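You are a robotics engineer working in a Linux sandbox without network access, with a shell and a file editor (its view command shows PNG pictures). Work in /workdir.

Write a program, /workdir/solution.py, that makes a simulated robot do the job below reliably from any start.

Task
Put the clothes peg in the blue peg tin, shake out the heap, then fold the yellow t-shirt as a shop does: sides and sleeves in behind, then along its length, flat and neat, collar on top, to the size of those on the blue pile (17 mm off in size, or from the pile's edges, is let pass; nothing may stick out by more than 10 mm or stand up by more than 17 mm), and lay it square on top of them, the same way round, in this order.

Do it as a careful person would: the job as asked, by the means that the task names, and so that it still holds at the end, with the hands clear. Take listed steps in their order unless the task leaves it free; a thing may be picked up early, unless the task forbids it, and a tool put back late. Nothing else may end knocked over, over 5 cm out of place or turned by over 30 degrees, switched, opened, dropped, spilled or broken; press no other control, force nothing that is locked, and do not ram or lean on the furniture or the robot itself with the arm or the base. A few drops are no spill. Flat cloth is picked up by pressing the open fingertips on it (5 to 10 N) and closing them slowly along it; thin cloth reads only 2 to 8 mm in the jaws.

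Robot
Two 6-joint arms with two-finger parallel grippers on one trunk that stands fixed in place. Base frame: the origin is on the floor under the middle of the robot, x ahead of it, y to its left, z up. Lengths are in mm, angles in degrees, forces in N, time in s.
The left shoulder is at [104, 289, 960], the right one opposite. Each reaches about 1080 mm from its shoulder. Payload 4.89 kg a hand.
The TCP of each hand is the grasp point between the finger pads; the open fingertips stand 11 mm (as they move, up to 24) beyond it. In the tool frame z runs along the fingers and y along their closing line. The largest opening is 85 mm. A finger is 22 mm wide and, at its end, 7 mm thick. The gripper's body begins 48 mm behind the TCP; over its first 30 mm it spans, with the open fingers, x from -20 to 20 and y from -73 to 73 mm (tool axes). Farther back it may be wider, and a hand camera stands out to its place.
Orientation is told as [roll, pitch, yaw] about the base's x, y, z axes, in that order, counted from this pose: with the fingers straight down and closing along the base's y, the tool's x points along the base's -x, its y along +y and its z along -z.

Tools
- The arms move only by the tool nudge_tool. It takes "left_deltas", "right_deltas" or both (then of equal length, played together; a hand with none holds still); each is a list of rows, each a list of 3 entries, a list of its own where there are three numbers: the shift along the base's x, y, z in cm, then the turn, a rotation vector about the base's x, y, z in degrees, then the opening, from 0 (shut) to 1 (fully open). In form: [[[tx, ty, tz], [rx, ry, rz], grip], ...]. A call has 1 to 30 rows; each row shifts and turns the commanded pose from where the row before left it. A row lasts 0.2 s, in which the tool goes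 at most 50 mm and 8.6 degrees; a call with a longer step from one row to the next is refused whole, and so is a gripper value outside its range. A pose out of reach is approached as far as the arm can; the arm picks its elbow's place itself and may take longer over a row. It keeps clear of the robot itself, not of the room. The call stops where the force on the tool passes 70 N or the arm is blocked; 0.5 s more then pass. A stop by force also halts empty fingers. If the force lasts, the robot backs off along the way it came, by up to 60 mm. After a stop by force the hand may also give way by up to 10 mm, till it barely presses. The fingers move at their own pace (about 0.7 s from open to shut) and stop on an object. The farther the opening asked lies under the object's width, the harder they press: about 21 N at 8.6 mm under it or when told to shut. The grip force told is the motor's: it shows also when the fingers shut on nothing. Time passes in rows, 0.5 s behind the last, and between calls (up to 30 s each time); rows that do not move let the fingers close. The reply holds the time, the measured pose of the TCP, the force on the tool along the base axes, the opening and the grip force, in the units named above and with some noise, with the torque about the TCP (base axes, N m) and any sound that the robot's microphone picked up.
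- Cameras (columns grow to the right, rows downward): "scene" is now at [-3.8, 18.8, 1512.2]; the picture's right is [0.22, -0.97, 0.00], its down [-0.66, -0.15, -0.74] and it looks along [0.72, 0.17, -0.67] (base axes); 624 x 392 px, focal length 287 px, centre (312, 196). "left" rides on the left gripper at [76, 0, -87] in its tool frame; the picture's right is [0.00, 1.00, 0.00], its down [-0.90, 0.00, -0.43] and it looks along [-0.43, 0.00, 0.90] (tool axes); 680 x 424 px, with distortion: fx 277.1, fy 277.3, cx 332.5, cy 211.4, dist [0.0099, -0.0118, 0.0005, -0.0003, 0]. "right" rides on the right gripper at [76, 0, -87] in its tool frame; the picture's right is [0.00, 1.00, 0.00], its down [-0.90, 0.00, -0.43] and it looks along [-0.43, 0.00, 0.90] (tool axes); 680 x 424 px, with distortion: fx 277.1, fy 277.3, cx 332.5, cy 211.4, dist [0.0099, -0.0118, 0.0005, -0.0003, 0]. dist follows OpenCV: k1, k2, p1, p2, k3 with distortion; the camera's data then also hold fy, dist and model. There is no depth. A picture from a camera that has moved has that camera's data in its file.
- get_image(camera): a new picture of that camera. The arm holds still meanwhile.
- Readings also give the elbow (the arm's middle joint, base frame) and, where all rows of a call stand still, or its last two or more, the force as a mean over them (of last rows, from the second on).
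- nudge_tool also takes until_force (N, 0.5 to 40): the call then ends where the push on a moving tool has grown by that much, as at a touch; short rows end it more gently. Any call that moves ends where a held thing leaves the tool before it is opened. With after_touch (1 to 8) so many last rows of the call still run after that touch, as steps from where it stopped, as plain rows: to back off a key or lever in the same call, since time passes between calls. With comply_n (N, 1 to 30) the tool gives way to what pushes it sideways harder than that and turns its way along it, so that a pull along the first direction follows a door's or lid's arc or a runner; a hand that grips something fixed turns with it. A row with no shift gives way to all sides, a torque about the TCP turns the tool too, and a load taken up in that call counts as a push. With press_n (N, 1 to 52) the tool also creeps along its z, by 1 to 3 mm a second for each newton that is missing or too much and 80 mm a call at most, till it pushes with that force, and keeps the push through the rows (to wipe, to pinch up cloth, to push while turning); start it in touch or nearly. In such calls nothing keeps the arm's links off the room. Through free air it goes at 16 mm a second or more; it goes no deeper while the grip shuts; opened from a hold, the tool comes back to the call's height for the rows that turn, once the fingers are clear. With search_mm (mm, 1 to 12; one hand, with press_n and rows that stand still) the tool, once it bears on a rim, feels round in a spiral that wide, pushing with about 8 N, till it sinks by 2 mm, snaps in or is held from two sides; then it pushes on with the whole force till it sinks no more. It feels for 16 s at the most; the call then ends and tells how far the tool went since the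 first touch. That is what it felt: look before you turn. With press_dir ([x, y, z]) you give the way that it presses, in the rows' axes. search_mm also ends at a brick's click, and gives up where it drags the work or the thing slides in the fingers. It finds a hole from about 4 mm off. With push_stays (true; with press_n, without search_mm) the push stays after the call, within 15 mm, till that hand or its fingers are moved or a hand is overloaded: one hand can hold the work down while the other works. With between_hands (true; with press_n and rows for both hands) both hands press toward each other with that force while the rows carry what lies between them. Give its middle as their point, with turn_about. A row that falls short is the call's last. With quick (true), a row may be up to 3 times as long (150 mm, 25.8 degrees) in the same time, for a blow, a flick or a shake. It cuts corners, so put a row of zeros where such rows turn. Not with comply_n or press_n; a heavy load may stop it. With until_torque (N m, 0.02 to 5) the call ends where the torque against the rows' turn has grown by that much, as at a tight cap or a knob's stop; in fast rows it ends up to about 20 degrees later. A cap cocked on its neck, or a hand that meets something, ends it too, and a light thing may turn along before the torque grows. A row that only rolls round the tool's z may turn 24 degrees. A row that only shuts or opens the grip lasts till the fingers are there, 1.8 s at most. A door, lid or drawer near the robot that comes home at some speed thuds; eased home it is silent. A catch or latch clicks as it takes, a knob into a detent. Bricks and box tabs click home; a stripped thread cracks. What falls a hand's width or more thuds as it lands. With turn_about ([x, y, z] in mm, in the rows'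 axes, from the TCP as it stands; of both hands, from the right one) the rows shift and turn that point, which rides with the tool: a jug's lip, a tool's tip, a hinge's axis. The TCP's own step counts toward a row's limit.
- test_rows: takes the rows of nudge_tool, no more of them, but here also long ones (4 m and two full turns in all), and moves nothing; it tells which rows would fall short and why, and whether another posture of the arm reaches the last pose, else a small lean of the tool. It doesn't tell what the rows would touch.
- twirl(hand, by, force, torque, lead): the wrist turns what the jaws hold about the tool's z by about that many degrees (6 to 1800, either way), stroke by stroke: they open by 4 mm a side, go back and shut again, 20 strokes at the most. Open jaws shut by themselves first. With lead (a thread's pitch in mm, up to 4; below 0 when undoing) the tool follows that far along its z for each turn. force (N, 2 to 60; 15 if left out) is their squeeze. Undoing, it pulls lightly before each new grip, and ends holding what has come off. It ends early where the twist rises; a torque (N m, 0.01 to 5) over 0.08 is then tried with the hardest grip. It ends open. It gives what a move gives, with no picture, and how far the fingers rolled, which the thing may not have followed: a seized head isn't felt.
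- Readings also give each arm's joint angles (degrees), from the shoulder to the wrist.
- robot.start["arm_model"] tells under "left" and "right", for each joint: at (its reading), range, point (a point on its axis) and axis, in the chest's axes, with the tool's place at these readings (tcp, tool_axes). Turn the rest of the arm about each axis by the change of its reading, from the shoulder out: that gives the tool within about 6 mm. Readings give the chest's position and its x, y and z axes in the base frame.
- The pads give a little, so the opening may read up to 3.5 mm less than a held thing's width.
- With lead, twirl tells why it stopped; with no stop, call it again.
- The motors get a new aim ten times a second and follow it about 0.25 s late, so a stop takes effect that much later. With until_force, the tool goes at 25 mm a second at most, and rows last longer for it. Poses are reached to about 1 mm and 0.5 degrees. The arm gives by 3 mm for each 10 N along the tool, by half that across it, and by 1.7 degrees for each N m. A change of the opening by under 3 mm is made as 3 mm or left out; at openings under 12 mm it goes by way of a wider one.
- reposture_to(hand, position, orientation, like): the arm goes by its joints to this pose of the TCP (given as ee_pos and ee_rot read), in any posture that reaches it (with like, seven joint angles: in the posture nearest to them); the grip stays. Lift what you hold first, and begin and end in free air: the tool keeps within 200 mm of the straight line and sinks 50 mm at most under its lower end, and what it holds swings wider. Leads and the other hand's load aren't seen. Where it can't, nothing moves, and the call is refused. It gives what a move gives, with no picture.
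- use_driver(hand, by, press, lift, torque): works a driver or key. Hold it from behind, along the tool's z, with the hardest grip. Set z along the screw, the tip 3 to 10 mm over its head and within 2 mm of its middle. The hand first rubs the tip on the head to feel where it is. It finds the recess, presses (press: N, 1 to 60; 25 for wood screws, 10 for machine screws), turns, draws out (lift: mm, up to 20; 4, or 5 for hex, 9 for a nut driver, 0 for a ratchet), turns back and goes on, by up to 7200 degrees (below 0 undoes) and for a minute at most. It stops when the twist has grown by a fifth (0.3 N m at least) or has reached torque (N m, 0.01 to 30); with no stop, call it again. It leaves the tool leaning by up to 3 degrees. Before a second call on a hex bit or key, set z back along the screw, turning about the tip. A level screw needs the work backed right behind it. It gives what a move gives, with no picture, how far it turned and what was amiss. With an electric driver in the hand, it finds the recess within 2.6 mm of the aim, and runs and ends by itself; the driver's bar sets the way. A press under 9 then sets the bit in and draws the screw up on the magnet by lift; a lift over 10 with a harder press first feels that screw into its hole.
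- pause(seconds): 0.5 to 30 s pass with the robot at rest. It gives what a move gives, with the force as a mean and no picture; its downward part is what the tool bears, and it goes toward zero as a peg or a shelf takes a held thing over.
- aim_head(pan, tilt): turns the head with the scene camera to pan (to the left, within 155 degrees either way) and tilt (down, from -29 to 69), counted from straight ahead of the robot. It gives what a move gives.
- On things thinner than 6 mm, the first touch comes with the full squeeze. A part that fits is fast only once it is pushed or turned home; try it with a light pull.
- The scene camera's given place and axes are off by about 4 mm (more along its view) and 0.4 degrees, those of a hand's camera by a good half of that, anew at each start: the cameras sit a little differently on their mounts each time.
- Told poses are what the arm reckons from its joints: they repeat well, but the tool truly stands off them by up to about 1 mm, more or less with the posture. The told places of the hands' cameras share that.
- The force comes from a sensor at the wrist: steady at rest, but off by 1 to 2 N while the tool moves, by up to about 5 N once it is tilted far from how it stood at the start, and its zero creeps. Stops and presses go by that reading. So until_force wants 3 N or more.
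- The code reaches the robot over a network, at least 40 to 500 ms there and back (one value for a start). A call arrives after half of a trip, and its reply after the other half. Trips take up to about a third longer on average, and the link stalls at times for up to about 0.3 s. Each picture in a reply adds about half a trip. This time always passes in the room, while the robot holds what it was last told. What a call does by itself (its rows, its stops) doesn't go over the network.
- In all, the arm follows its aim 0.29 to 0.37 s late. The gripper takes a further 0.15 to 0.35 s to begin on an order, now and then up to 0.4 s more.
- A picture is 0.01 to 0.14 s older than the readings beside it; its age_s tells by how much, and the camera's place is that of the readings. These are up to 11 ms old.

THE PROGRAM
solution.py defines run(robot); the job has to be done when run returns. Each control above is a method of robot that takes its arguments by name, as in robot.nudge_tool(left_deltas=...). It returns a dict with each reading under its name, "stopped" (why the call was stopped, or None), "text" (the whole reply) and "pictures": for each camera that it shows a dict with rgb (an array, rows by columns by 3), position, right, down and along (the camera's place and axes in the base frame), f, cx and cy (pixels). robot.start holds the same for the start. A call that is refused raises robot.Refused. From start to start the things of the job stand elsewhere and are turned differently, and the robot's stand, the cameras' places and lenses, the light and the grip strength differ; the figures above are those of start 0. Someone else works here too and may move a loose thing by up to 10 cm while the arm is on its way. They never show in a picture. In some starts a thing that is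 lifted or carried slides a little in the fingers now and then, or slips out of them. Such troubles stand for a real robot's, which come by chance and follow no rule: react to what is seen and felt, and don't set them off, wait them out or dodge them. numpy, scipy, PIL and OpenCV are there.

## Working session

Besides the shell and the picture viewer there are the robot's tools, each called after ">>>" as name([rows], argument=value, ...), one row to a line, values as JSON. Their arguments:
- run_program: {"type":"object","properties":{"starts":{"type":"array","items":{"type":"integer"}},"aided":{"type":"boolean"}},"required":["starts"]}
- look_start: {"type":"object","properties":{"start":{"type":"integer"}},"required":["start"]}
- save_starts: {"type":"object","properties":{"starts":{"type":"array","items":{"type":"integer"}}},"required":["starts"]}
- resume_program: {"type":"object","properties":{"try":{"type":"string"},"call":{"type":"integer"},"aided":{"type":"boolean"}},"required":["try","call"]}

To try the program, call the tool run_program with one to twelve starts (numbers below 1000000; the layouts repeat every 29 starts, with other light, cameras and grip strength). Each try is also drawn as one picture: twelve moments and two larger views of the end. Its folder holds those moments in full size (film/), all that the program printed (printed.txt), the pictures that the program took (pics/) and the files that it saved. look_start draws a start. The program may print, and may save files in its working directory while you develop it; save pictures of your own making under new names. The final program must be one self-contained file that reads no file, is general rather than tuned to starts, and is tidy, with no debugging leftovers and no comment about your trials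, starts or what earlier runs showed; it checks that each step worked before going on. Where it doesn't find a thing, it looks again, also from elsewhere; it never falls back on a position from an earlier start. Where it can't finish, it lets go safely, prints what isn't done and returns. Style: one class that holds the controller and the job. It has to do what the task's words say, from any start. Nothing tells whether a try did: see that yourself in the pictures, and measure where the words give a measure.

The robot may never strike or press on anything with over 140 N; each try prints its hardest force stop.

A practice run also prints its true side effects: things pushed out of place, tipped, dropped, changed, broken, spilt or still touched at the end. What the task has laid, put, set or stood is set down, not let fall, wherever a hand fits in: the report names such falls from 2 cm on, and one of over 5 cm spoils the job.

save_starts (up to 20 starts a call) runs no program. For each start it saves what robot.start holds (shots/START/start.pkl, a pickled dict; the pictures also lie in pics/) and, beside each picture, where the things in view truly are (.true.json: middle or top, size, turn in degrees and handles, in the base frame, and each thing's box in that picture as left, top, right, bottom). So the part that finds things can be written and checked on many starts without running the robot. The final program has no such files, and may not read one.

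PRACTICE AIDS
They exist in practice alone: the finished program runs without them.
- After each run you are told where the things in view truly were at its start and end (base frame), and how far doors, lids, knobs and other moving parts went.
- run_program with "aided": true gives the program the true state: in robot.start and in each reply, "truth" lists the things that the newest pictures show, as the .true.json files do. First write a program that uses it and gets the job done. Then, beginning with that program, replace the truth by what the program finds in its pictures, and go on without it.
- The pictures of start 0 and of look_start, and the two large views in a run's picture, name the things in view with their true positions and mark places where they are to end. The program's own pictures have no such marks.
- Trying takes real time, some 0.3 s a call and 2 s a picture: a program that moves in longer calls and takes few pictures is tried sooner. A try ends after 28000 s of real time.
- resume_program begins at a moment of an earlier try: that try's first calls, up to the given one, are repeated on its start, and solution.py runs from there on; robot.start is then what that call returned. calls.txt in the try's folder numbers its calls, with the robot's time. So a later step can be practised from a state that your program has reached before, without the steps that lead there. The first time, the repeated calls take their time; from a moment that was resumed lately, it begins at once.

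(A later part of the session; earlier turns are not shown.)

```bash
cd /workdir && sed -n 1,520p dev/src.py
```

```text
"""Put the peg in its tin, shake out the t-shirt, fold it as a shop does and lay it on the pile.

Lengths are in mm and angles in degrees. A hand's pose is six numbers: the place of its shut
fingertips, its yaw, and the horizontal vector by which it leans from the vertical. A place on the
shirt is (u, v): u sideways from its middle, v down from the corners of its neck.
"""
import cv2
import numpy as np
from scipy import ndimage
from scipy.spatial.transform import Rotation

HANDS = ('left', 'right')
SIDE = {'left': 1, 'right': -1}
OTHER = {'left': 'right', 'right': 'left'}
DOWN = np.diag([-1., 1., -1.])
UP = np.array([0., 0., 1.])
TIP = 24.                 # shut fingertips beyond the TCP
SPAN = 85.                # largest opening
REACH_MARGIN = 20.
ARM_GAP = 14.
LEAN_STEPS = np.array([(0, 0, 0, 0, x, y) for x in (0, -1, 1) for y in (0, -1, 1)], float)

# The map of the table top that the pictures are laid on.
CELL = 2.
ORIGIN = np.array([500., -640.])
GRID = np.stack(np.meshgrid(ORIGIN[0] + CELL * np.arange(340), ORIGIN[1] + CELL * np.arange(670), indexing='ij'), -1)

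# Half the outline of the spread shirt, from the middle of the neck round to the hem.
NECK, SHOULDER, CUFF_TOP, CUFF_LOW, ARMPIT, HEM = np.array(
    [(52, 0), (137, 43), (252, 116), (197, 200), (163, 185), (163, 448)], float)
HALF_OUTLINE = np.array([(0, 15), (28, 11), NECK, (62, 9), SHOULDER, CUFF_TOP, CUFF_LOW, ARMPIT, HEM])
OUTLINE = np.vstack([HALF_OUTLINE, HALF_OUTLINE[:0:-1] * (-1, 1)])
PRINT = np.array([0., 142.])


def unit(vector):
    vector = np.asarray(vector, float)
    return vector / max(np.linalg.norm(vector), 1e-9)


def heading(angle):
    return np.array([np.cos(np.radians(angle)), np.sin(np.radians(angle))])


def angle_of(vector):
    return float(np.degrees(np.arctan2(vector[1], vector[0])))


def wrap(angle):
    return (angle + 180) % 360 - 180


def tool_axes(poses):
    """The tool's axes, as columns, for each pose."""
    poses = np.atleast_2d(poses)
    zero = np.zeros(len(poses))
    lean = Rotation.from_rotvec(np.c_[-poses[:, 5], poses[:, 4], zero], degrees=True)
    return (lean * Rotation.from_rotvec(np.c_[zero, zero, poses[:, 3]], degrees=True)).as_matrix() @ DOWN


def to_table(frame, uv):
    """Shirt places on the table; a frame is the neck's place and the way that the collar points."""
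    return frame[:2] + np.asarray(uv, float) @ np.array([heading(frame[2] + 90), -heading(frame[2])])


def to_shirt(frame, xy):
    return (np.asarray(xy, float) - frame[:2]) @ np.array([heading(frame[2] + 90), -heading(frame[2])]).T


def sample(image, xy):
    """A map's values at places on the table."""
    index = (np.asarray(xy, float) - ORIGIN) / CELL
    values = ndimage.map_coordinates(image.astype(np.float32), index.reshape(-1, 2).T, order=1, mode='nearest')
    return values.reshape(index.shape[:-1])


def project(picture, points):
    """Pixel columns and rows of points in the base frame."""
    rays = np.asarray(points, float) - picture['position']
    depth = np.maximum(rays @ picture['along'], 1e-3)
    x, y = rays @ picture['right'] / depth, rays @ picture['down'] / depth
    if 'dist' in picture:
        k1, k2, p1, p2, k3 = picture['dist']
        r2 = np.minimum(x * x + y * y, 2.5)
        scale = 1 + r2 * (k1 + r2 * (k2 + r2 * k3))
        x, y = (x * scale + 2 * p1 * x * y + p2 * (r2 + 2 * x * x),
                y * scale + p1 * (r2 + 2 * y * y) + 2 * p2 * x * y)
    return picture['cx'] + picture['f'] * x, picture['cy'] + picture.get('fy', picture['f']) * y


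def lay_on_map(picture, image, height):
    """An image of this picture laid on the map at a height, and where the open fingers leave it free."""
    column, row = project(picture, np.dstack([GRID, np.full(GRID.shape[:2], height)]))
    seen = (column > 1) & (column < image.shape[1] - 2) & (row > 1) & (row < image.shape[0] - 2)
    x, y = np.abs(column - picture['cx']) / picture['f'], (row - picture['cy']) / picture['f']
    seen &= ~((y > 0.12) & (x > 0.30) & (x < 0.56 + 1.45 * np.maximum(y - 0.2, 0)) | (y > 0.56))
    return cv2.remap(image.astype(np.float32), column.astype(np.float32), row.astype(np.float32), cv2.INTER_LINEAR), seen


def shirt_masks(picture):
    """The pixels of the shirt, and those of the green print on its front."""
    red, green, blue = np.moveaxis(cv2.GaussianBlur(picture['rgb'], (0, 0), 0.7).astype(np.float32) + 1, -1, 0)
    yellow = (blue < 0.5 * red) & (green > 0.58 * red) & (green < 0.97 * red) & (red > 25) & (blue < 0.6 * green)
    leafy = (green > 0.97 * red) & (blue < 0.68 * green) & (green > 18)
    mask = cv2.morphologyEx((yellow | leafy & (green > 1.2 * red)).astype(np.uint8), cv2.MORPH_OPEN, np.ones((2, 2), np.uint8))
    mask = cv2.morphologyEx(mask, cv2.MORPH_CLOSE, np.ones((3, 3), np.uint8))
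    count, labels = cv2.connectedComponents(mask)
    area = np.bincount(labels[yellow], minlength=count)
    area[0] = 0
    mask = np.isin(labels, np.flatnonzero(area > max(40, 0.15 * area.max())))
    holes, count = ndimage.label(ndimage.binary_fill_holes(mask) & ~mask)
    for hole in range(1, count + 1):
        inside = holes == hole
        if inside.sum() < 30 or np.median(green[inside] / red[inside]) > 1.3 or leafy[inside].mean() > 0.5:
            mask |= inside
    return mask, mask & (green > 1.1 * red)


def largest(mask):
    labels, count = ndimage.label(mask)
    return labels == 1 + np.argmax(np.bincount(labels.ravel())[1:]) if count else mask


def signed_distance(mask):
    """Distance from a map's edge, below zero inside."""
    mask = mask.astype(np.uint8)
    outside = cv2.distanceTransform(1 - mask, cv2.DIST_L2, cv2.DIST_MASK_PRECISE)
    inside = cv2.distanceTransform(mask, cv2.DIST_L2, cv2.DIST_MASK_PRECISE)
    return CELL * (outside - inside + mask - 0.5)


def rim(polygon, step=6.):
    """Points along a polygon, with their outward normals."""
    points, normals = [], []
    for start, end in zip(polygon, np.roll(polygon, -1, 0)):
        count = max(1, round(np.linalg.norm(end - start) / step))
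        along = unit(end - start)
        points.append(start + (np.arange(count)[:, None] + 0.5) / count * (end - start))
        normals.append(np.tile([along[1], -along[0]], (count, 1)))
    return np.concatenate(points), np.concatenate(normals)


RIM, RIM_NORMALS = rim(OUTLINE)
COLLAR_WEIGHTS = (RIM[:, 1] < 100) * np.select([np.abs(RIM[:, 0]) < 75, np.abs(RIM[:, 0]) < 150], [2.5, 1.], 0.5)
BODY_WEIGHTS = 1. * ((RIM[:, 1] > 250) | (np.abs(RIM[:, 0]) < 110))


def refine_frame(distance, frame, weights):
    """Move the outline onto the map's edge; gives the frame and the share of the outline that fits."""
    points, normals, weights = RIM[weights > 0], RIM_NORMALS[weights > 0], weights[weights > 0]
    for scale in (14, 10, 8, 6, 4, 4, 3):
        places = to_table(frame, points)
        outward = to_table(frame, normals) - frame[:2]
        miss = sample(distance, places)
        arm = places - places.mean(0)
        slopes = np.c_[outward, arm[:, 0] * outward[:, 1] - arm[:, 1] * outward[:, 0]]
        trust = weights / (1 + (miss / scale) ** 2) ** 2
        step = np.linalg.solve(slopes.T @ (trust[:, None] * slopes) + np.diag([.3, .3, 3e3]), -slopes.T @ (trust * miss))
        lever = frame[:2] - places.mean(0)
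        frame = frame + [step[0] - step[2] * lever[1], step[1] + step[2] * lever[0], np.degrees(step[2])]
    miss = sample(distance, to_table(frame, points))
    return frame, float(weights @ np.exp(-(miss / 4.5) ** 2) / weights.sum())


def find_frame(mask, weights):
    """Search the whole map for the weighted part of the outline; gives the best frame and its score."""
    points, normals, share = RIM[weights > 0], RIM_NORMALS[weights > 0], weights[weights > 0] / weights.sum()
    chest = np.array([(u, v) for u in range(-120, 121, 20) for v in (55, 75)], float)
    probes = np.concatenate([points - 6 * normals, points + 6 * normals, points + 14 * normals, chest])
    votes = np.concatenate([share, -share / 2, -share / 2, np.full(len(chest), 0.5 / len(chest))])
    coarse = cv2.resize(mask.astype(np.float32), None, fx=0.5, fy=0.5, interpolation=cv2.INTER_AREA)
    cells = np.argwhere(coarse > 0)
    low, high = cells.min(0), cells.max(0) + 1
    coarse = np.pad(coarse[low[0]:high[0], low[1]:high[1]], 15)
    middle, guesses = points.mean(0), []
    for angle in range(-180, 180, 4):
        turned = np.array([0., 0., angle])
        offsets = np.round(to_table(turned, probes - middle) / (2 * CELL)).astype(int)
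        radius = np.abs(offsets).max()
        kernel = np.zeros((2 * radius + 1, 2 * radius + 1), np.float32)
        np.add.at(kernel, tuple((offsets + radius).T), votes)
        response = cv2.filter2D(coarse, -1, kernel, borderType=cv2.BORDER_CONSTANT)
        best = np.unravel_index(response.argmax(), response.shape)
        place = ORIGIN + CELL / 2 + 2 * CELL * (low - 15 + best) - to_table(turned, middle)
        guesses.append((response[best], np.array([*place, angle])))
    distance, found = signed_distance(mask), []
    for _, guess in sorted(guesses, key=lambda entry: -entry[0])[:8]:
        frame, score = refine_frame(distance, guess, weights)
        found.append((frame, score * float(sample(mask, to_table(frame, chest)).mean())))
    return max(found, key=lambda entry: entry[1])


def edge_along(mask, start, way, reach):
    """How far from a place on the cloth its edge lies in a direction."""
    steps = np.arange(0., reach, 0.5)
    outside = sample(mask, start + steps[:, None] * way) < 0.5
    return float(steps[np.argmax(outside)]) if outside.any() else float(reach)


def box_of(mask):
    """Middle, width, length and direction of the length of the least rectangle round a map."""
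    middle, size, angle = cv2.minAreaRect(GRID[mask].astype(np.float32))
    if size[0] > size[1]:
        return np.array(middle), size[1] + CELL / 2, size[0] + CELL / 2, angle
    return np.array(middle), size[0] + CELL / 2, size[1] + CELL / 2, angle + 90


class ShirtFolder:
    """The controller of both arms and the job that they do."""

    HANG = np.array([780., 80., 1390.])      # where one hand holds up the shirt
    PINCH_GRIP = 0.4
    shoulder_u = 125.

    def __init__(self, robot):
        self.robot = robot
        self.reading = robot.start
        chest = np.array(robot.start['chest position'], float)
        self.base = {hand: chest + robot.start['arm_model'][hand]['point'][0] for hand in HANDS}
        self.pose = {hand: self.measured(hand, 0.) for hand in HANDS}
        self.grip = {hand: min(1., round(self.opening(hand) / SPAN, 1)) for hand in HANDS}
        self.holding = set()
        self.table = 740.
        self.pile = None

    # ------------------------------------------------------------------ the arms

    def opening(self, hand):
        return self.reading[hand + '_opening']

    def force(self, hand):
        return np.array(self.reading[hand + '_wrist_force'], float)

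    def measured(self, hand, near_yaw):
        """The hand's pose as the newest reading tells it."""
        axes = Rotation.from_euler('xyz', self.reading[hand + '_ee_rot'], degrees=True).as_matrix() @ DOWN
        lean = -unit(axes[:2, 2]) * np.degrees(np.arccos(np.clip(-axes[2, 2], -1, 1)))
        upright = Rotation.from_rotvec([lean[1], -lean[0], 0], degrees=True).as_matrix() @ axes
        yaw = near_yaw + wrap(angle_of(upright[:2, 1]) - 90 - near_yaw)
        return np.array([*(self.reading[hand + '_ee_pos'] + TIP * axes[:, 2]), yaw, *lean])

    def balls(self, hand, poses, grip):
        """Centres and radii of balls that cover fingers (the first four), hand, wrist and forearm, and the spare reach."""
        poses = np.atleast_2d(poses)
        axes = tool_axes(poses)
        outer = poses[:, :3] - (TIP + 242) * axes[:, :, 2] - self.base[hand]
        radius = np.maximum(np.hypot(outer[:, 0], outer[:, 1]), 135)
        swivel = np.arctan2(outer[:, 1], outer[:, 0]) + SIDE[hand] * np.arcsin(134 / radius)
        across = np.c_[-np.sin(swivel), np.cos(swivel), 0 * swivel]
        link = np.cross(axes[:, :, 2], across)
        inner = outer - 100 * link / np.linalg.norm(link, axis=1, keepdims=True)
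        end = inner + SIDE[hand] * 134 * across
        length = np.linalg.norm(end, axis=1, keepdims=True)
        bend = np.arccos(np.clip((392 ** 2 + length ** 2 - 425 ** 2) / (2 * 392 * length), -1, 1))
        forearm = (np.cross(end, across) * np.sin(bend) - end * np.cos(bend)) / length
        arm = np.stack([(outer + inner) / 2, inner, (inner + end) / 2] + [end + back * forearm for back in (0, 80, 160, 240)], 1)
        half = grip * SPAN / 2
        fingers = [(0, side * (half + out), -back, 13) for out, back in ((2, 12), (12, 45)) for side in (1, -1)]
        knuckles = [(0, side * (28 + 0.55 * half), -87, 22) for side in (1, -1)]
        housing = [(76, 0, -111, 28), (0, 0, -120, 42), (0, 0, -165, 42), (0, 0, -215, 46), (0, 0, -266, 46), (0, 0, -295, 46)]
        tool = np.array(fingers + knuckles + housing, float)
        centres = np.concatenate([poses[:, None, :3] + np.einsum('mij,nj->mni', axes, tool[:, :3]), arm + self.base[hand]], 1)
        return centres, np.append(tool[:, 3], np.full(arm.shape[1], 48.)), 817 - length[:, 0]

    def clearance(self, poses, grips):
        """The gap between the arms for pairs of poses."""
        (left, left_radii, _), (right, right_radii, _) = (self.balls(hand, poses[hand], grips[hand]) for hand in HANDS)
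        gaps = np.linalg.norm(left[:, :, None] - right[:, None], axis=-1) - left_radii[:, None] - right_radii
        return gaps.min((1, 2))

    def homeward(self, hand, place):
        return unit(self.base[hand][:2] - place[:2])

    def eased(self, wishes, bends, grips):
        """Poses near the wished ones, leaned until they are in reach, off the table and apart; None if there are none."""
        poses = {hand: np.append(wishes[hand][:4], wishes[hand][4:] + bends[hand]) for hand in wishes}
        for size in (8., 2.):
            for _ in range(20):
                trials, costs, faults, balls = {}, {}, {}, {}
                for hand in HANDS:
                    trials[hand] = poses[hand] + size * LEAN_STEPS if hand in poses else self.pose[hand][None]
                    balls[hand], radii, spare = self.balls(hand, trials[hand], grips[hand])
                    lowest = (balls[hand][:, 4:, 2] - radii[4:]).min(1) - self.table
                    faults[hand] = (hand in poses) * (np.maximum(REACH_MARGIN - spare, 0) + np.maximum(14 - lowest, 0))
                    costs[hand] = ((trials[hand] - wishes.get(hand, trials[hand]))[:, 4:] ** 2).sum(1) / 150
                gaps = np.linalg.norm(balls['left'][:, None, :, None] - balls['right'][None, :, None], axis=-1) - radii - radii[:, None]
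                fault = faults['left'][:, None] + faults['right'] + np.maximum(ARM_GAP - gaps.min((2, 3)), 0)
                best = np.unravel_index(np.argmin(costs['left'][:, None] + costs['right'] + 5 * fault), fault.shape)
                poses = {hand: trials[hand][index] for hand, index in zip(HANDS, best) if hand in poses}
                if not any(best):
                    break
        return poses if fault[best] < 6 else None

    def plan(self, ways, step):
        """Poses and grips, row by row, through waypoints that give any of at, by, yaw, lean and grip.

        A lean is a vector, or a number of degrees toward the arm's base.
        """
        wishes = {hand: self.pose[hand] for hand in ways}
        poses = {hand: [self.pose[hand]] for hand in ways}
        grips = {hand: [self.grip[hand]] for hand in ways}
        for stage in zip(*ways.values()):
            goals, count, grip = {}, 1, dict(self.grip)
            for hand, way in zip(ways, stage):
                goal = goals[hand] = wishes[hand].copy()
                goal[:3] = np.add(way.get('at', goal[:3]), way.get('by', 0.))
                goal[3] = way.get('yaw', goal[3])
                lean = way.get('lean', goal[4:])
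                goal[4:] = lean * self.homeward(hand, goal) if np.isscalar(lean) else lean
                grip[hand] = way.get('grip', grips[hand][-1])
                change = goal - wishes[hand]
                count = max(count, int(np.ceil(max(np.linalg.norm(change[:3]) / step, np.linalg.norm(change[3:]) / 7.6))))
            starts = wishes
            for share in np.linspace(0, 1, count + 1)[1:]:
                bends = {hand: (poses[hand][-1] - wishes[hand])[4:] for hand in ways}
                wishes = {hand: starts[hand] + share * (goals[hand] - starts[hand]) for hand in ways}
                row = wishes
                if any(self.balls(hand, row[hand], 0.)[2] < REACH_MARGIN for hand in ways) or self.clearance({**self.pose, **row}, grip) < ARM_GAP:
                    row = self.eased(wishes, bends, grip)
                if row is None:
                    raise RuntimeError('a place is out of reach')
                parts = max(int(max(np.linalg.norm(shift) / 49.5, np.linalg.norm(turn) / 8.4)) + 1
                            for shift, turn in (self.steps([poses[hand][-1], row[hand]]) for hand in ways))
                for hand in ways:
                    poses[hand] += list(np.linspace(poses[hand][-1], row[hand], parts + 1)[1:])
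                    grips[hand] += [grip[hand]] * parts
        return {hand: np.array(poses[hand]) for hand in ways}, grips

    @staticmethod
    def steps(poses):
        """The shifts of the TCP and the turns between successive poses."""
        poses = np.array(poses)
        axes = tool_axes(poses)
        turns = Rotation.from_matrix(axes[1:] @ axes[:-1].transpose(0, 2, 1)).as_rotvec(degrees=True)
        return np.diff(poses[:, :3] - TIP * axes[:, :, 2], axis=0), turns

    def send(self, poses, grips, **options):
        """Play planned rows. Gives False where a touch that was asked for ended them."""
        total = len(next(iter(poses.values()))) - 1
        for first in range(0, total, 30):
            last = min(first + 30, total)
            rows = {}
            for hand in poses:
                shifts, turns = self.steps(poses[hand][first:last + 1])
                rows[hand + '_deltas'] = [[(shift / 10).tolist(), turn.tolist(), float(grip)]
                                          for shift, turn, grip in zip(shifts, turns, grips[hand][first + 1:])]
            self.reading = self.robot.nudge_tool(**rows, **options)
            cut = bool(self.reading['stopped']) or 'out of reach' in self.reading['text']
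            for hand in poses:
                self.pose[hand] = poses[hand][last].copy()
                found = self.measured(hand, self.pose[hand][3])
                if cut or np.linalg.norm(found[:3] - self.pose[hand][:3]) > 12:
                    self.pose[hand] = found
                elif 'press_n' in options:
                    self.pose[hand][:3] = found[:3] + 0.3 * options['press_n'] * tool_axes(found)[0, :, 2]
                if not cut:
                    self.grip[hand] = grips[hand][last]
                if self.grip[hand] > 0:
                    self.holding.discard(hand)
            if any(self.opening(hand) < 0.8 for hand in self.holding):
                raise RuntimeError('something slipped out of the fingers')
            if cut and 'until_force' in options:
                return False
            if cut:
                raise RuntimeError('a move was cut short: %s' % (self.reading['stopped'] or 'out of reach'))
        return True

    def move(self, ways, step=48., **options):
        return self.send(*self.plan(ways, step), **options)

    def flick(self, hands, shifts):
        """Quick rows of shifts; their y counts outward for each hand."""
        path = np.cumsum([(0, 0, 0)] + shifts, 0)
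        poses = {hand: self.pose[hand] + np.c_[path * (1, SIDE[hand], 1), 0 * path] for hand in hands}
        self.send(poses, {hand: [self.grip[hand]] * len(path) for hand in hands}, quick=True)

    def travel(self, goals, before=(), after=()):
        """Take empty hands to their goals, one after the other where they would meet on the way."""
        options = [{hand: [goal] for hand, goal in goals.items()}]
        if len(goals) == 2:
            options += [{first: [goals[first], {}], OTHER[first]: [{}, goals[OTHER[first]]]} for first in HANDS]
        for option in options:
            try:
                rows = self.plan({hand: [*before, *ways, *after] for hand, ways in option.items()}, 48.)
            except RuntimeError:
                continue
            return self.send(*rows)
        raise RuntimeError('the hands find no way to their places')

    # ------------------------------------------------------------------ looking

    def picture(self, camera):
        return self.robot.get_image(camera=camera)['pictures'][camera]

    def pictures_from(self, places):
        """Raise the hands, open, over places (x, y, height above the table) and take their pictures."""
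        goals = {hand: dict(at=(x, y, self.table + height), yaw=0., lean=(-6., 0.), grip=1.)
                 for hand, (x, y, height) in places.items()}
        low = min(self.pose[hand][2] for hand in places) < self.table + 90
        self.travel(goals, before=[dict(by=25 * UP), dict(by=48 * UP)] if low else [])
        return [self.picture(hand) for hand in places]

    def look(self, left=(695, 310, 370), right=(660, 30, 370), height=4.):
        """Maps of the shirt and of its print, from both hands' cameras."""
        cloth, motif, views = 0., 0., 0
        for picture in self.pictures_from({hand: place for hand, place in zip(HANDS, (left, right)) if place}):
            maps, seen = lay_on_map(picture, np.dstack(shirt_masks(picture)), self.table + height)
            cloth, motif, views = cloth + seen * maps[..., 0], motif + seen * maps[..., 1], views + seen
        cloth = largest(cloth > 0.55 * np.maximum(views, 1))
        if cloth.sum() * CELL ** 2 < 8000:
            raise RuntimeError('the shirt is not in view')
        return cloth, cloth & (motif > 0.5 * views)

    def tints(self, picture, height):
        """Maps of what is much bluer than the table, and of what is browner."""
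        colours, seen = lay_on_map(picture, cv2.GaussianBlur(picture['rgb'], (0, 0), 0.6), height)
        on_table = seen & (np.abs(GRID[..., 1]) < 600) & (GRID[..., 0] > 620)
        red, green, blue = np.moveaxis((colours + 2) / (np.median(colours[on_table], 0) + 2), -1, 0)
        return seen & (blue > 1.45 * red), seen & (red > 1.17 * green) & (red > 1.3 * blue)

    @staticmethod
    def boxes(mask, widths, lengths):
        """The parts of a map whose rectangles have a width and a length in these ranges."""
        labels, _ = ndimage.label(mask)
        parts = (labels == label for label in np.flatnonzero(np.bincount(labels.ravel()) > 60) if label)
        found = ((part, box_of(part)) for part in parts)
        return [(part, box) for part, box in found if widths[0] < box[1] < widths[1] and lengths[0] < box[2] < lengths[1]]

    # ------------------------------------------------------------------ the peg

    def see_peg_and_tin(self, picture):
        """The rectangles of the peg and of the tin, each None where the picture does not show it."""
        tins = self.boxes(self.tints(picture, self.table + 26)[0], (75, 120), (105, 150))
        tin = max(tins, key=lambda entry: entry[0].sum())[1] if tins else None
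        brown = ndimage.binary_closing(self.tints(picture, self.table + 8)[1] & (GRID[..., 1] < 640), iterations=2)
        pegs = [box for _, box in self.boxes(brown, (9, 30), (56, 90))]
        peg = min(pegs, key=lambda box: abs(box[1] - 17) + abs(box[2] - 73)) if pegs else None
        return peg, tin

    def find_peg_and_tin(self):
        for place in ((860, 470, 260), (800, 400, 370), (700, 480, 300), (800, 250, 300)):
            peg, tin = self.see_peg_and_tin(self.pictures_from({'left': place})[0])
            if peg is not None and tin is not None:
                return peg, tin
        raise RuntimeError('the peg or its tin is not in view')

    def stow_peg(self):
        """Set the peg down in the tin, until a look shows it there."""
        for _ in range(6):
            peg, tin = self.find_peg_and_tin()
            offset = np.abs(to_shirt(np.array([*tin[0], tin[3]]), peg[0]))
            if offset[0] < tin[1] / 2 - 8 and offset[1] < tin[2] / 2 - 8:
                return
            try:
                if self.take_peg(peg):
                    self.set_peg_down(tin)
            except RuntimeError:
                self.let_go()
        raise RuntimeError('the peg did not get into the tin')

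    def take_peg(self, peg):
        for _ in range(3):
            yaw = wrap(2 * peg[3]) / 2
            self.move({'left': [dict(at=(*peg[0], self.table + 70), yaw=yaw, lean=0, grip=1.)]})
            before, peg = peg, self.see_peg_and_tin(self.picture('left'))[0]
            if peg is None:
                return False
            if np.linalg.norm(peg[0] - before[0]) < 12:
                break
        yaw += wrap(2 * (peg[3] - yaw)) / 2
        self.move({'left': [dict(at=(*peg[0], self.table + 45), yaw=yaw, grip=0.5), dict(by=-28 * UP)]})
        if self.move({'left': [dict(by=-30 * UP)]}, step=4., until_force=4.) or self.pose['left'][2] > self.table + 5:
            return False
        self.move({'left': [dict(by=4.5 * UP), dict(grip=0.)]})
        if not 8 < self.opening('left') < 24:
            self.move({'left': [dict(grip=0.5)]})
            return False
        self.holding.add('left')
        return True

    def set_peg_down(self, tin):
        yaw = self.pose['left'][3]
        self.move({'left': [dict(by=70 * UP), dict(at=(*tin[0], self.table + 110), yaw=yaw + wrap(2 * (tin[3] - yaw)) / 2)]})
        self.move({'left': [dict(at=(*tin[0], self.table + 45))]})
        self.move({'left': [dict(by=-48 * UP)]}, step=4., until_force=4.)
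        self.move({'left': [dict(by=2 * UP), dict(grip=0.38)]})

    # ------------------------------------------------------------------ the pile

    def find_pile(self):
        """The frame of the pile's top shirt, at its middle, with its width and length."""
        for place in ((790, -290, 330), (700, -200, 370), (700, -420, 370)):
            blue = self.tints(self.pictures_from({'right': place})[0], self.table + 36)[0]
            found = self.boxes(ndimage.binary_opening(blue, iterations=2), (160, 230), (200, 280))
            if found:
                part, (middle, width, length, angle) = found[0]
                ends = [edge_along(part, middle, side * heading(angle), 160) for side in (1, -1)]
                self.pile = np.array([*middle, wrap(angle + 180 * (ends[1] < ends[0]))]), width, length
                return
        raise RuntimeError('the blue pile is not in view')

    # ------------------------------------------------------------------ pinching and carrying cloth

    def pinch_poses(self, hand, place, across, spin, strictness):
        """Poses that put both fingertips on a place, with their costs; they should close along `across`."""
        swivel, tilt = (grid.ravel() for grid in np.meshgrid(np.arange(-180., 180., 15.), np.arange(-40., 41., 4.)))
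        azimuth = angle_of(-self.homeward(hand, place))
        yaw = azimuth + wrap(across - 90 + swivel - azimuth)
        ahead = heading(yaw).T
        edge = -9 * np.clip(tilt / 6, -1, 1)
        poses = np.c_[place[:2] + (edge * np.cos(np.radians(tilt)))[:, None] * ahead,
                      place[2] + 9 * np.abs(np.sin(np.radians(tilt))), yaw, tilt[:, None] * ahead]
        centres, radii, spare = self.balls(hand, poses, self.PINCH_GRIP)
        good = ((centres[:, 4:, 2] - radii[4:]).min(1) > place[2] + 18) & (spare > REACH_MARGIN + 3)
        good &= (np.abs(yaw - azimuth) < 150) & (np.abs(yaw + spin - azimuth) < 135)
        costs = (strictness * np.abs(wrap(2 * swivel)) / 2 + 0.6 * np.abs(tilt)
                 + 0.04 * np.abs(yaw - self.pose[hand][3]) + 0.04 * np.abs(yaw + spin - azimuth))
        order = [index for index in np.argsort(costs) if good[index]][:45]
        return poses[order], costs[order]
```

```bash
cd /workdir && sed -n 520,845p dev/src.py
```

```text
    def choose_pinch(self, places, across, spin=0., strictness=1., grip=PINCH_GRIP):
        """The best poses for one hand or both at these places, or None."""
        found = {hand: self.pinch_poses(hand, np.asarray(places[hand], float), across[hand], spin, strictness) for hand in places}
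        if any(len(costs) == 0 for _, costs in found.values()):
            return None
        if len(found) == 1:
            return {hand: poses[0] for hand, (poses, _) in found.items()}
        left, right = (index.ravel() for index in np.indices([len(found[hand][1]) for hand in HANDS]))
        pairs = {'left': found['left'][0][left], 'right': found['right'][0][right]}
        gaps = self.clearance(pairs, dict.fromkeys(HANDS, grip))
        costs = found['left'][1][left] + found['right'][1][right] + np.maximum(30 - gaps, 0) + 1e4 * (gaps < 16)
        best = np.argmin(costs)
        return {hand: pairs[hand][best] for hand in HANDS} if costs[best] < 1e4 else None

    def pinch(self, poses, grip=PINCH_GRIP):
        """Press the open fingertips on the cloth and close them along it."""
        if poses is None:
            raise RuntimeError('the cloth is out of reach')
        self.travel({hand: dict(at=pose[:3] + 55 * UP, yaw=pose[3], lean=pose[4:], grip=grip) for hand, pose in poses.items()},
                    after=[dict(by=-40 * UP), dict(by=-10 * UP), dict(by=-4 * UP)])
        self.move({hand: [{}, {}, dict(grip=0.)] for hand in poses}, press_n=7.)
        if any(self.opening(hand) < 0.8 for hand in poses):
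            raise RuntimeError('a pinch caught no cloth')
        self.holding |= set(poses)

    def held_line(self):
        """The middle between the hands, the direction from the right to the left one and their distance."""
        left, right = (self.pose[hand][:3] for hand in HANDS)
        return (left + right) / 2, angle_of(left - right), float(np.linalg.norm(left - right))

    def carry(self, stations, lean=10., step=48., release=None):
        """Take what both hands hold through stations of middle, direction and distance, turning the hands along."""
        middle, start, distance = self.held_line()
        state = np.array([*middle, start, distance])
        ways = {hand: [] for hand in HANDS}
        for middle, angle, distance in stations:
            goal = np.array([*middle, state[3] + wrap(angle - state[3]), distance])
            for state in np.linspace(state, goal, 2 + int(abs(goal[3] - state[3]) / 16.1))[1:]:
                for hand in HANDS:
                    place = state[:3] + np.append(SIDE[hand] * state[4] / 2 * heading(state[3]), 0)
                    ways[hand].append(dict(at=place, yaw=self.pose[hand][3] + state[3] - start, lean=lean))
        for hand in HANDS if release else ():
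            ways[hand].append(dict(grip=release))
        self.move(ways, step)

    def lay_down(self, end, way, length, drag):
        """Lay the hanging cloth on the table, drawing it along `way` until the hands are at `end`."""
        _, angle, distance = self.held_line()
        run = length + drag
        profile = ((run, length + 25), (run - 45, length), (0.45 * run, 0.55 * length), (25, 45), (0, 20))
        stations = [((*(end - back * way), self.table + height), angle, distance) for back, height in profile]
        self.carry(stations, step=36., release=0.45)

    def pull_taut(self, steps):
        """Part the hands until the cloth between them pulls."""
        way = np.append(heading(self.held_line()[1]), 0)
        slack = (self.force('right') - self.force('left')) @ way / 2
        for _ in range(steps):
            self.move({hand: [dict(by=6 * SIDE[hand] * way)] for hand in HANDS})
            if (self.force('right') - self.force('left')) @ way / 2 - slack > 1.2:
                break

    def let_go(self):
        """Lower whatever the hands still hold onto the table, and open them."""
        self.holding.clear()
        for hand in HANDS:
            if self.grip[hand] == 0 and self.opening(hand) >= 0.8 and self.pose[hand][2] > self.table + 60:
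                self.move({OTHER[hand]: [dict(grip=0.5)]})
                self.pictures_from({OTHER[hand]: (620, 130 + 330 * SIDE[OTHER[hand]], 330)})
                self.move({hand: [dict(at=(850, 150, max(self.pose[hand][2], self.table + 330)), yaw=0., lean=40),
                                  dict(at=(700, 150, self.table + 35), lean=15)]})
        self.move({hand: [dict(grip=max(self.grip[hand], 0.5))] for hand in HANDS})

    # ------------------------------------------------------------------ shaking out

    def loose_end(self, cloth):
        """The place on the end that sticks out farthest from the heap, and the way that it points."""
        depth = -signed_distance(cloth)
        core = depth > min(45., 0.7 * depth.max())
        beyond = signed_distance(core) * cloth * (GRID[..., 0] > 612)
        end = GRID[np.unravel_index(np.argmax(beyond), beyond.shape)]
        inward = unit(GRID[cloth & (np.linalg.norm(GRID - end, axis=-1) < 45)].mean(0) - end)
        return end + 27 * inward, angle_of(-inward)

    def sideways(self, hand, lean=80.):
        """The hand pointing ahead and inward, nearly level, with its fingers side by side."""
        yaw = -45. * SIDE[hand]
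        return dict(yaw=yaw, lean=-lean * heading(yaw))

    def waiting(self, hand):
        return dict(at=self.HANG + (-203, 213 * SIDE[hand], -414), grip=1., **self.sideways(hand))

    def lowest_point(self, hand):
        """The lowest end of the hanging shirt, from its outlines in the head's and this hand's pictures."""
        ranges = [np.arange(low, high, 6.) for low, high in zip(self.HANG[:2] - 150, self.HANG[:2] + (190, 150))]
        voxels = np.stack(np.meshgrid(*ranges, np.arange(self.table + 60, self.HANG[2] - 120, 6.)), -1).reshape(-1, 3)
        for picture in (self.picture('scene'), self.picture(hand)):
            mask = shirt_masks(picture)[0]
            column, row = (np.round(index).astype(int) for index in project(picture, voxels))
            inside = (column >= 0) & (column < mask.shape[1]) & (row >= 0) & (row < mask.shape[0])
            voxels = voxels[inside][mask[row[inside], column[inside]]]
        if len(voxels) < 30:
            raise RuntimeError('the shirt does not hang from the hand')
        bottom = np.sort(voxels[:, 2])[2]
        low = voxels[voxels[:, 2] < bottom + 8]
        seed = low[np.argmin(np.linalg.norm(low - np.median(low, 0), axis=1))]
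        near = voxels[(voxels[:, 2] < bottom + 26) & (np.linalg.norm(voxels[:, :2] - seed[:2], axis=1) < 35)]
        return np.array([*near[:, :2].mean(0), max(bottom, self.table + 160)])

    def bite_lowest(self, hand):
        """Take the lowest end of the shirt that the other hand holds up; tells whether it is held."""
        ahead = tool_axes(self.pose[hand])[0, :, 2]
        self.move({hand: [dict(at=self.lowest_point(hand) + 10 * UP - 86 * ahead)]})
        bite = self.lowest_point(hand) + 18 * UP + 27 * ahead
        self.move({hand: [dict(at=bite - 70 * ahead), dict(at=bite), dict(grip=0.)]}, step=35.)
        if self.opening(hand) < 0.8:
            self.move({hand: [dict(by=-90 * ahead, grip=1.), self.waiting(hand)]})
            return False
        self.holding.add(hand)
        return True

    def shake_out(self, cloth):
        """Lift the heap by an end, take the end that hangs lowest, shake the shirt between them and lay it down."""
        place, across = self.loose_end(cloth)
        holder = 'left' if place[1] > 60 else 'right'
        self.move({OTHER[holder]: [self.waiting(OTHER[holder])]})
        self.pinch(self.choose_pinch({holder: (*place, self.table + 2)}, {holder: across}, strictness=0.2))
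        self.move({holder: [dict(by=130 * UP), dict(at=self.HANG, **self.sideways(holder))]})
        for turn in range(5):
            taker = OTHER[holder]
            self.flick([holder], [(0, 0, 90), (0, 0, -90)] * 2 + [(0, 0, 0)] * 3)
            if not self.bite_lowest(taker):
                continue
            if self.held_line()[2] > 385 - 15 * turn:
                break
            self.move({holder: [dict(grip=1.)]})
            rest = self.waiting(holder)
            self.move({holder: [dict(at=(*rest['at'][:2], self.HANG[2])), rest], taker: [dict(by=150 * UP), dict(at=self.HANG)]})
            holder = taker
        else:
            raise RuntimeError('no two far ends of the shirt were caught')
        middle, _, distance = self.held_line()
        ways = {hand: [] for hand in HANDS}
        for share in (1 / 3, 2 / 3, 1.):
            centre = middle + share * ((850, 150, self.table + 345) - middle)
            arm = (distance + 24 * share) / 2 * np.array([0, *heading(90 * (1 - share) * SIDE[holder])])
            for hand in HANDS:
                ways[hand].append(dict(at=centre + SIDE[hand] * arm, **self.sideways(hand, 80 - 35 * share)))
        self.move(ways)
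        self.pull_taut(4)
        self.flick(HANDS, [(0, -10, 0)] + [(70, 0, 0), (-70, 0, 0), (-70, 0, 0), (70, 0, 0)] * 2 + [(0, 0, 0)] * 3
                   + [(0, -50, 100), (0, 0, 0), (0, 50, -140), (0, -50, 140), (0, 0, 0), (0, 50, -140), (0, 0, 40), (0, 0, 0)])
        self.lay_down(np.array([615., 150.]), heading(180), 300., 20.)

    def print_faces_head(self):
        """Whether the head sees the print on the shirt that hangs by its shoulders."""
        picture = self.picture('scene')
        middle = self.held_line()[0]
        corners = [middle + (0, y, z) for y in (-90, 90) for z in (-20, -170)]
        columns, rows = (np.round(index).astype(int) for index in project(picture, corners))
        return shirt_masks(picture)[1][rows.min():rows.max(), columns.min():columns.max()].sum() > 25

    def lay_by_shoulders(self, cloth, frame, face_up):
        """Lift the shirt by its shoulders and lay it along the table's edge, face down."""
        places = {}
        for side in (1, -1):
            u = self.shoulder_u
            inside = to_table(frame, (side * u, np.interp(u, *HALF_OUTLINE[:6].T) + 35))
            edge = edge_along(cloth, inside, heading(frame[2]), 50)
            places[side] = np.append(inside + (max(edge, 20) - 25) * heading(frame[2]), self.table + 1)
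        line = unit((places[1] - places[-1])[:2])
        left = (1 if face_up else -1) if abs(line[1]) < 0.4 else int(np.sign(line[1]))
        places = {'left': places[left], 'right': places[-left]}
        spin = -(wrap(angle_of(left * line) - 90) + 98)
        self.pinch(self.choose_pinch(places, dict.fromkeys(HANDS, frame[2]), spin, strictness=0.4))
        middle, angle, _ = self.held_line()
        length = HEM[1] - np.interp(self.shoulder_u, *HALF_OUTLINE[:6].T) - 35
        distance = 2 * self.shoulder_u - 40
        self.carry([(middle + 60 * UP, angle, self.held_line()[2] - 6), ((810, 90, self.table + length + 45), 90., distance)], lean=35.)
        self.pull_taut(3)
        self.flick(HANDS, [(0, -3, 0), (0, -30, 90), (0, 0, 0), (0, 30, -120), (0, 0, 30), (0, 0, 0), (0, 0, 0)])
        distance = self.held_line()[2]
        end, way = ((845., 352.), heading(82)) if self.print_faces_head() else ((750., -25.), heading(-90))
        start = end - (length + 40) * way
        self.carry([((*start, self.table + length + 25), wrap(2 * (angle_of(way) - 90)) / 2, distance)])
        self.lay_down(np.array(end), way, length, 40.)

    def spread(self):
        """Get the shirt to lie flat and face down with its collar to the left; gives its map and frame."""
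        self.robot.aim_head(pan=5, tilt=28)
        cloth, motif = self.look(left=(830, 250, 300), right=(790, -130, 300))
        self.shake_out(cloth)
        for _ in range(6):
            cloth, motif = self.look()
            face_up = motif.sum() * CELL ** 2 > 500
            frame, score = find_frame(cloth, BODY_WEIGHTS)
            if score > 0.55 and not face_up and abs(wrap(frame[2] - 82)) < 20:
                return cloth, frame
            if score <= 0.55:
                frame, score = find_frame(cloth, COLLAR_WEIGHTS)
            if score > 0.55:
                self.lay_by_shoulders(cloth, frame, face_up)
            else:
                self.shake_out(cloth)
        raise RuntimeError('the shirt did not come to lie flat')

    # ------------------------------------------------------------------ folding

    def turn_over(self, places, flaps, outward, goals, grip=PINCH_GRIP, thickness=1., landing=12., drag_height=15.):
        """Pinch an edge at two places, draw it to the goals, and turn it over; flaps are their distances from the fold."""
        spin = wrap(angle_of(goals['left'] - goals['right']) - angle_of(places['left'] - places['right']))
        self.pinch(self.choose_pinch({hand: (*places[hand], self.table + thickness) for hand in HANDS},
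                                     dict.fromkeys(HANDS, outward), spin, grip=grip), grip)
        way = heading(outward + spin)
        ways = {}
        for hand in HANDS:
            radius = flaps[hand] - grip * SPAN / 2
            fold = goals[hand] - np.sqrt(max(radius ** 2 - drag_height ** 2, 0)) * way
            ways[hand] = [dict(by=10 * UP), dict(at=(*goals[hand], self.table + drag_height), yaw=self.pose[hand][3] + spin)]
            for angle in (45, 80, 110, 140, 165, 180):
                out, rise = heading(angle)
                height = max(landing, 0.7 * radius * rise + 8, drag_height * (angle < 100))
                ways[hand].append(dict(at=(*(fold + (radius - 6 * (out < 0)) * out * way), self.table + height)))
            ways[hand].append(dict(grip=0.35))
        self.move(ways, step=30.)

    def fold_side(self, cloth, frame, side, fold_u, goal_frame):
        """Turn one side of the shirt, with its sleeve, over a line along the shirt."""
        uv = to_shirt(frame, GRID[cloth]) * (side, 1)
        sleeve = uv[(uv[:, 1] < 260) & (uv[:, 0] > 120)]
        reach = sleeve @ (1, 0.45)
        end = sleeve[reach > reach.max() - 30].mean(0) - (9, 4)
        outward = side * heading(frame[2] + 90)
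        inside = np.array([HEM[0] - 40, HEM[1] - 40])
        corner = inside - (21, 20) + (edge_along(cloth, to_table(frame, inside * (side, 1)), outward, 60),
                                      edge_along(cloth, to_table(frame, inside * (side, 1)), -heading(frame[2]), 60))
        held = {'left': end * (side, 1), 'right': corner * (side, 1)}
        self.turn_over({hand: to_table(frame, held[hand]) for hand in HANDS},
                       {hand: side * (held[hand][0] - fold_u) for hand in HANDS}, angle_of(outward),
                       {hand: to_table(goal_frame, held[hand]) for hand in HANDS})

    def side_edge(self, cloth, frame, side, stations):
        """Where the cloth ends on one side of its middle line, at places along it."""
        return np.array([side * edge_along(cloth, to_table(frame, (0, v)), side * heading(frame[2] + 90), 300) for v in stations])

    def fold(self, cloth, frame):
        """Fold both sides in and the hem up to the shoulders; gives the packet's map and frame."""
        width, length = 189., 231.
        goal = np.array([712., 400., 90.])
        self.fold_side(cloth, frame, 1, width / 2, goal)
        cloth, _ = self.look(height=6.)
        frame, _ = refine_frame(signed_distance(cloth), goal, BODY_WEIGHTS * (RIM[:, 0] < 80))
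        near = np.median(self.side_edge(cloth, frame, 1, np.arange(60, 420, 20)))
        self.fold_side(cloth, frame, -1, near - width, frame + (8, 0, 0))
        cloth, _ = self.look(left=(730, 310, 330), right=(690, 30, 330), height=8.)
        frame = self.strip_frame(cloth, frame)
        hem = {side: 400 + edge_along(cloth, to_table(frame, (side * 62, 400)), -heading(frame[2]), 80) for side in (1, -1)}
        held = {'left': (-62, hem[-1] - 21), 'right': (62, hem[1] - 21)}
        goal = np.array([frame[0] + 10, 250., 90.])
        self.turn_over({hand: to_table(frame, held[hand]) for hand in HANDS}, {hand: held[hand][1] - length for hand in HANDS},
                       frame[2] + 180, {hand: to_table(goal, held[hand]) + (0, 30) for hand in HANDS},
                       thickness=4., landing=22., drag_height=100.)
        cloth, _ = self.look(left=(730, 270, 280), right=(690, 10, 280), height=10.)
        return cloth, self.strip_frame(cloth, goal)

    def strip_frame(self, cloth, frame):
        """The frame of the shirt with both sides folded in: midway between them, level with its collar end."""
        middle = GRID[cloth].mean(0)
        frame = np.array([*middle, frame[2]])
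        extent = np.percentile(to_shirt(frame, GRID[cloth])[:, 1], [12, 88])
        stations = np.linspace(*extent, 15)
        slope, offset = np.polyfit(stations, sum(self.side_edge(cloth, frame, side, stations) for side in (1, -1)) / 2, 1)
        frame = np.array([*to_table(frame, (offset, 0)), frame[2] - np.degrees(np.arctan(slope))])
        return np.array([*to_table(frame, (0, np.percentile(to_shirt(frame, GRID[cloth])[:, 1], 0.05))), frame[2]])

    # ------------------------------------------------------------------ onto the pile

    def lay_on_pile(self, cloth, frame):
        """Pinch all layers at the shoulders, and lay the packet over onto the pile, collar up."""
        pile = self.pile[0]
        top = self.table + 42
        length = np.percentile(to_shirt(frame, GRID[cloth])[:, 1], 99.5)
        grip = 0.55
        held = {'left': np.array([-62., 38.]), 'right': np.array([62., 38.])}
        spin = wrap(pile[2] + 180 - frame[2])
        self.pinch(self.choose_pinch({hand: (*to_table(frame, held[hand]), self.table + 6) for hand in HANDS},
                                     dict.fromkeys(HANDS, frame[2]), spin, grip=grip), grip)
        ahead, angle = heading(pile[2]), pile[2] + 90
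        hanging = length - 55
        end = pile[:2] + (length / 2 - 48) * ahead
        diagonal = unit(62 * heading(angle) - (length / 2 - 48) * ahead)
        for short in np.arange(0., 160., 5.):
            place = end + short * diagonal + 62 * heading(angle)
            if self.balls('left', [*place, top + 30, 0, *(45 * self.homeward('left', place))], 0.)[2] > REACH_MARGIN:
                break
        near = end + short * diagonal
        middle, start, distance = self.held_line()
        back = -heading(frame[2])
        self.carry([(middle + (*(10 * back), 35), start, distance), (middle + (*(0.6 * hanging * back), 0.75 * hanging), start, distance),
                    ((*(middle[:2] + hanging * back), top + hanging + 30), start, distance)], step=30.)
        self.picture('scene')
        run = hanging + 25
        profile = ((run, hanging + 30), (run - 20, hanging), (0.5 * run, 0.62 * hanging), (15, 50), (0, 30))
        self.carry([((*(near - back * ahead), top + height), angle, distance) for back, height in profile], step=25.)
        self.move({'left': [dict(grip=0.45), dict(by=(*(30 * diagonal), 40)), dict(by=(*(60 * diagonal), 40))]})
        if short:
            self.move({'right': [dict(by=(*(-short * diagonal), -6), lean=0)]}, step=12.)
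        self.move({'right': [dict(grip=0.45)]})
        self.look(left=(700, 100, 370), right=(pile[0] + 20, pile[1], 300), height=52.)

    def run(self):
        self.stow_peg()
        self.find_pile()
        cloth, frame = self.spread()
        cloth, frame = self.fold(cloth, frame)
        self.lay_on_pile(cloth, frame)


def run(robot):
    ShirtFolder(robot).run()
```

```bash
cd /workdir && cat dev/tail.py dev/variant.py dev/build.py dev/looks.py dev/util.py dev/sheet.py; ls runs; ls runs/011_start0; ls runs/011_start0/pics | head -80
```

```text
# ---------------------------------------------------------------- development only
import re, time, pickle, traceback
STARTS = __STARTS__
def say(*a):
    with open('log.txt', 'a') as f: print(*a, file=f)
def short(v):
    if isinstance(v, np.ndarray): return np.round(v, 1).tolist() if v.size < 12 else '#'
    if isinstance(v, dict): return {k: short(x) for k, x in v.items()} if 'rgb' not in v else 'pic'
    if isinstance(v, (list, tuple)): return [short(x) for x in v]
    if isinstance(v, (float, np.floating)): return round(float(v), 2)
    return v
def traced(f):
    def g(*a, **k):
        r = f(*a, **k); say('   ', f.__name__, '->', short(r)); return r
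    return g
find_frame = traced(find_frame)
class Spy:
    def __init__(self, robot): self._r = robot; self.n = 0; self.t0 = time.time(); self.shirt = None; self.t = 0
    def __getattr__(self, k):
        f = getattr(self._r, k)
        if k in ('start', 'Refused'): return f
        def g(**kw):
            r = f(**kw); self.n += 1
            for t in r.get('truth') or []:
                if k == 'get_image' and t['name'] == 'yellow t-shirt' and t != self.shirt:
                    self.shirt = t; say('    TRUTH', self.n, kw, {a: b for a, b in t.items() if a in ('top_z', 'own_corners', 'lies_open', 'neck', 'corners')})
            if k == 'nudge_tool':
                self.t = r['time_s']
                note = ' | '.join(l for l in r['text'].split('\n') if not re.match(r'(time_s|left_|right_|chest|head|left joints|right joints)', l))
                say(f"n={self.n} t={r['time_s']:.1f} real={time.time()-self.t0:.0f} rows={[len(v) for a, v in kw.items() if 'deltas' in a]} {[a for a in kw if 'deltas' not in a]} stop={r['stopped']}",
                    *[f"{h[0].upper()} {r[h+'_ee_pos']} F{r[h+'_wrist_force']} o={r[h+'_opening']}" for h in HANDS], note[:200])
            return r
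        return g
class Dev(ShirtFolder):
    limit = 250
    def send(self, poses, grips, **k):
        if self.robot.t > self.limit: raise TimeoutError
        gap = self.clearance({**self.pose, **poses}, {h: max(grips.get(h, [self.grip[h]])) for h in HANDS}).min()
        if gap < 11: say('    GAP', round(gap))
        try: return super().send(poses, grips, **k)
        finally:
            for h in poses:
                e = np.linalg.norm(self.measured(h, 0)[:3] - poses[h][-1][:3])
                if e > 6 and not k: say('    LAG', h, round(e))
    def pictures_from(self, places):
        self.pics = super().pictures_from(places); return self.pics
    def look(self, *a, **k):
        r = super().look(*a, **k)
        ims = [lay_on_map(p, p['rgb'], self.table + k.get('height', 4.)) for p in self.pics]
        im = np.where((ims[0][1] & ((GRID[..., 1] > 170) | ~ims[-1][1]))[..., None], ims[0][0], ims[-1][0])
        np.savez_compressed(f'look_{self.robot.n:03d}.npz', cloth=r[0], motif=r[1], im=im.astype(np.uint8), stage=self.stage)
        return r
def staged(name):
    f = getattr(ShirtFolder, name)
    def g(self, *a, **k):
        self.stage = name; say('==', name, short(a), short(k)); return f(self, *a, **k)
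    setattr(Dev, name, g)
for n in __STAGES__: staged(n)
for n in __TRACED__: setattr(Dev, n, traced(getattr(ShirtFolder, n)))
def run(robot):
    d = Dev(Spy(robot)); d.stage = ''
    s = STARTS.get(tuple(round(x) for x in robot.start['left_ee_pos']), -1)
    __VARIANT__
    try: d.run()
    except Exception as e:
        say(traceback.format_exc()); print('FAILED', d.stage, repr(e)[:90])
    say('pile', short(d.pile))
d.shoulder_u = {0:105,1:105,6:105,5:125,2:125,11:125,8:145,7:145,15:145,3:170,12:170,21:170}.get(s,125)
say('start', s, 'u', d.shoulder_u)
import sys, pickle, glob, re
starts = {tuple(round(x) for x in pickle.load(open(f, 'rb'))['left_ee_pos']): int(f.split('/')[1]) for f in glob.glob('shots/*/start.pkl')}
src = open('dev/src.py').read(); t = open('dev/tail.py').read()
has = lambda ns: repr([n for n in ns.split() if f'def {n}(' in src])
t = t.replace('__STARTS__', repr(starts)).replace('__VARIANT__', open('dev/variant.py').read().strip().replace('\n', '\n    '))
t = t.replace('__STAGES__', has('stow_peg take_peg set_peg_down find_pile shake_out lay_by_shoulders fold_side turn_over lay_on_pile let_go pull_sleeves fold_hem adjust pat_flat'))
t = t.replace('__TRACED__', has('see_peg_and_tin choose_pinch loose_end lowest_point print_faces_head strip_frame'))
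open('solution.py', 'w').write(src + t)
import sys; sys.path.insert(0,'/workdir')
exec(open('dev/util.py').read())
run=sys.argv[1]; starts=sys.argv[2].split(','); first=int(sys.argv[3]) if len(sys.argv)>3 else 1; sc=float(sys.argv[4]) if len(sys.argv)>4 else .8; cols=int(sys.argv[5]) if len(sys.argv)>5 else 7
rows=[]
for s in starts:
    ims=[]
    for f in sorted(glob.glob(f'runs/{run}_start{s}/look_*.npz'))[first:]:
        z=np.load(f); im=z['im'].astype(np.float32); im=np.clip(im*min(2.2,200/np.median(im[z['cloth']][:,0])),0,255).astype(np.uint8); im[~z['cloth']]//=2
        im=cv2.resize(im[20:310,240:580][::-1,::-1],None,fx=sc,fy=sc,interpolation=cv2.INTER_AREA)
        ims.append(label(im,f"{s} {f[-7:-4]} {str(z['stage'])[:10]}"))
    rows+=ims
save(grid(rows,cols))
import json, glob, numpy as np, cv2
from PIL import Image
def load(f):
    p = {k: (np.array(v) if isinstance(v, list) else v) for k, v in json.load(open(f[:-4] + '.json')).items()}
    p['rgb'] = np.array(Image.open(f).convert('RGB')); p['file'] = f
    return p
def save(a, f='dev/v.png'): Image.fromarray(np.ascontiguousarray(a)).save(f)
def grid(ims, cols):
    h = max(i.shape[0] for i in ims); w = max(i.shape[1] for i in ims)
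    S = np.zeros((h * ((len(ims) + cols - 1) // cols), w * cols, 3), np.uint8)
    for k, i in enumerate(ims): S[h * (k // cols):h * (k // cols) + i.shape[0], w * (k % cols):w * (k % cols) + i.shape[1]] = i
    return S
def label(a, t):
    a = np.ascontiguousarray(a); cv2.putText(a, str(t), (3, 14), cv2.FONT_HERSHEY_SIMPLEX, 0.5, (0, 0, 0), 3); cv2.putText(a, str(t), (3, 14), cv2.FONT_HERSHEY_SIMPLEX, 0.5, (0, 255, 255), 1); return a
import sys
from PIL import Image, ImageDraw
out=sys.argv[1]; cols=int(sys.argv[2]); sc=float(sys.argv[3]); fs=sys.argv[4:]
ims=[Image.open(f).convert('RGB') for f in fs]
w=int(max(i.width for i in ims)*sc); h=int(max(i.height for i in ims)*sc)
S=Image.new('RGB',(w*cols,h*((len(ims)+cols-1)//cols)))
for k,(i,f) in enumerate(zip(ims,fs)):
    i=i.resize((int(i.width*sc),int(i.height*sc)),Image.LANCZOS); ImageDraw.Draw(i).text((3,3),'/'.join(f.split('/')[-3:]).replace('/pics','').replace('runs/',''),fill=(0,255,255))
    S.paste(i,(w*(k%cols),h*(k//cols)))
S.save(out)
002_start1
004_start0
005_start0
005_start1
005_start11
005_start6
006_start0
006_start1
006_start11
006_start12
006_start15
006_start2
006_start3
006_start4
006_start5
006_start6
006_start7
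006_start8
007_start0
008_start0
008_start1
008_start12
008_start14
008_start16
008_start2
008_start21
008_start24
008_start4
008_start6
008_start7
008_start9
009_start0
010_start1
011_start0
011_start1
011_start11
011_start12
011_start15
011_start2
011_start21
011_start3
011_start5
011_start6
011_start7
011_start8
calls.txt
film
film.png
log.txt
look_019.npz
look_038.npz
look_051.npz
look_071.npz
look_084.npz
look_097.npz
pics
printed.txt
solution.py
000_left.json
000_left.png
000_right.json
000_right.png
000_scene.json
000_scene.png
002_left.json
002_left.png
005_left.json
005_left.png
016_left.json
016_left.png
019_right.json
019_right.png
022_left.json
022_left.png
023_right.json
023_right.png
032_scene.json
032_scene.png
033_right.json
033_right.png
035_scene.json
035_scene.png
036_right.json
036_right.png
047_left.json
047_left.png
048_right.json
048_right.png
059_scene.json
059_scene.png
064_left.json
064_left.png
065_right.json
065_right.png
073_scene.json
073_scene.png
074_right.json
074_right.png
076_scene.json
076_scene.png
077_right.json
077_right.png
088_left.json
088_left.png
090_right.json
090_right.png
100_scene.json
100_scene.png
105_left.json
105_left.png
106_right.json
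106_right.png
116_scene.json
116_scene.png
121_left.json
121_left.png
122_right.json
122_right.png
```

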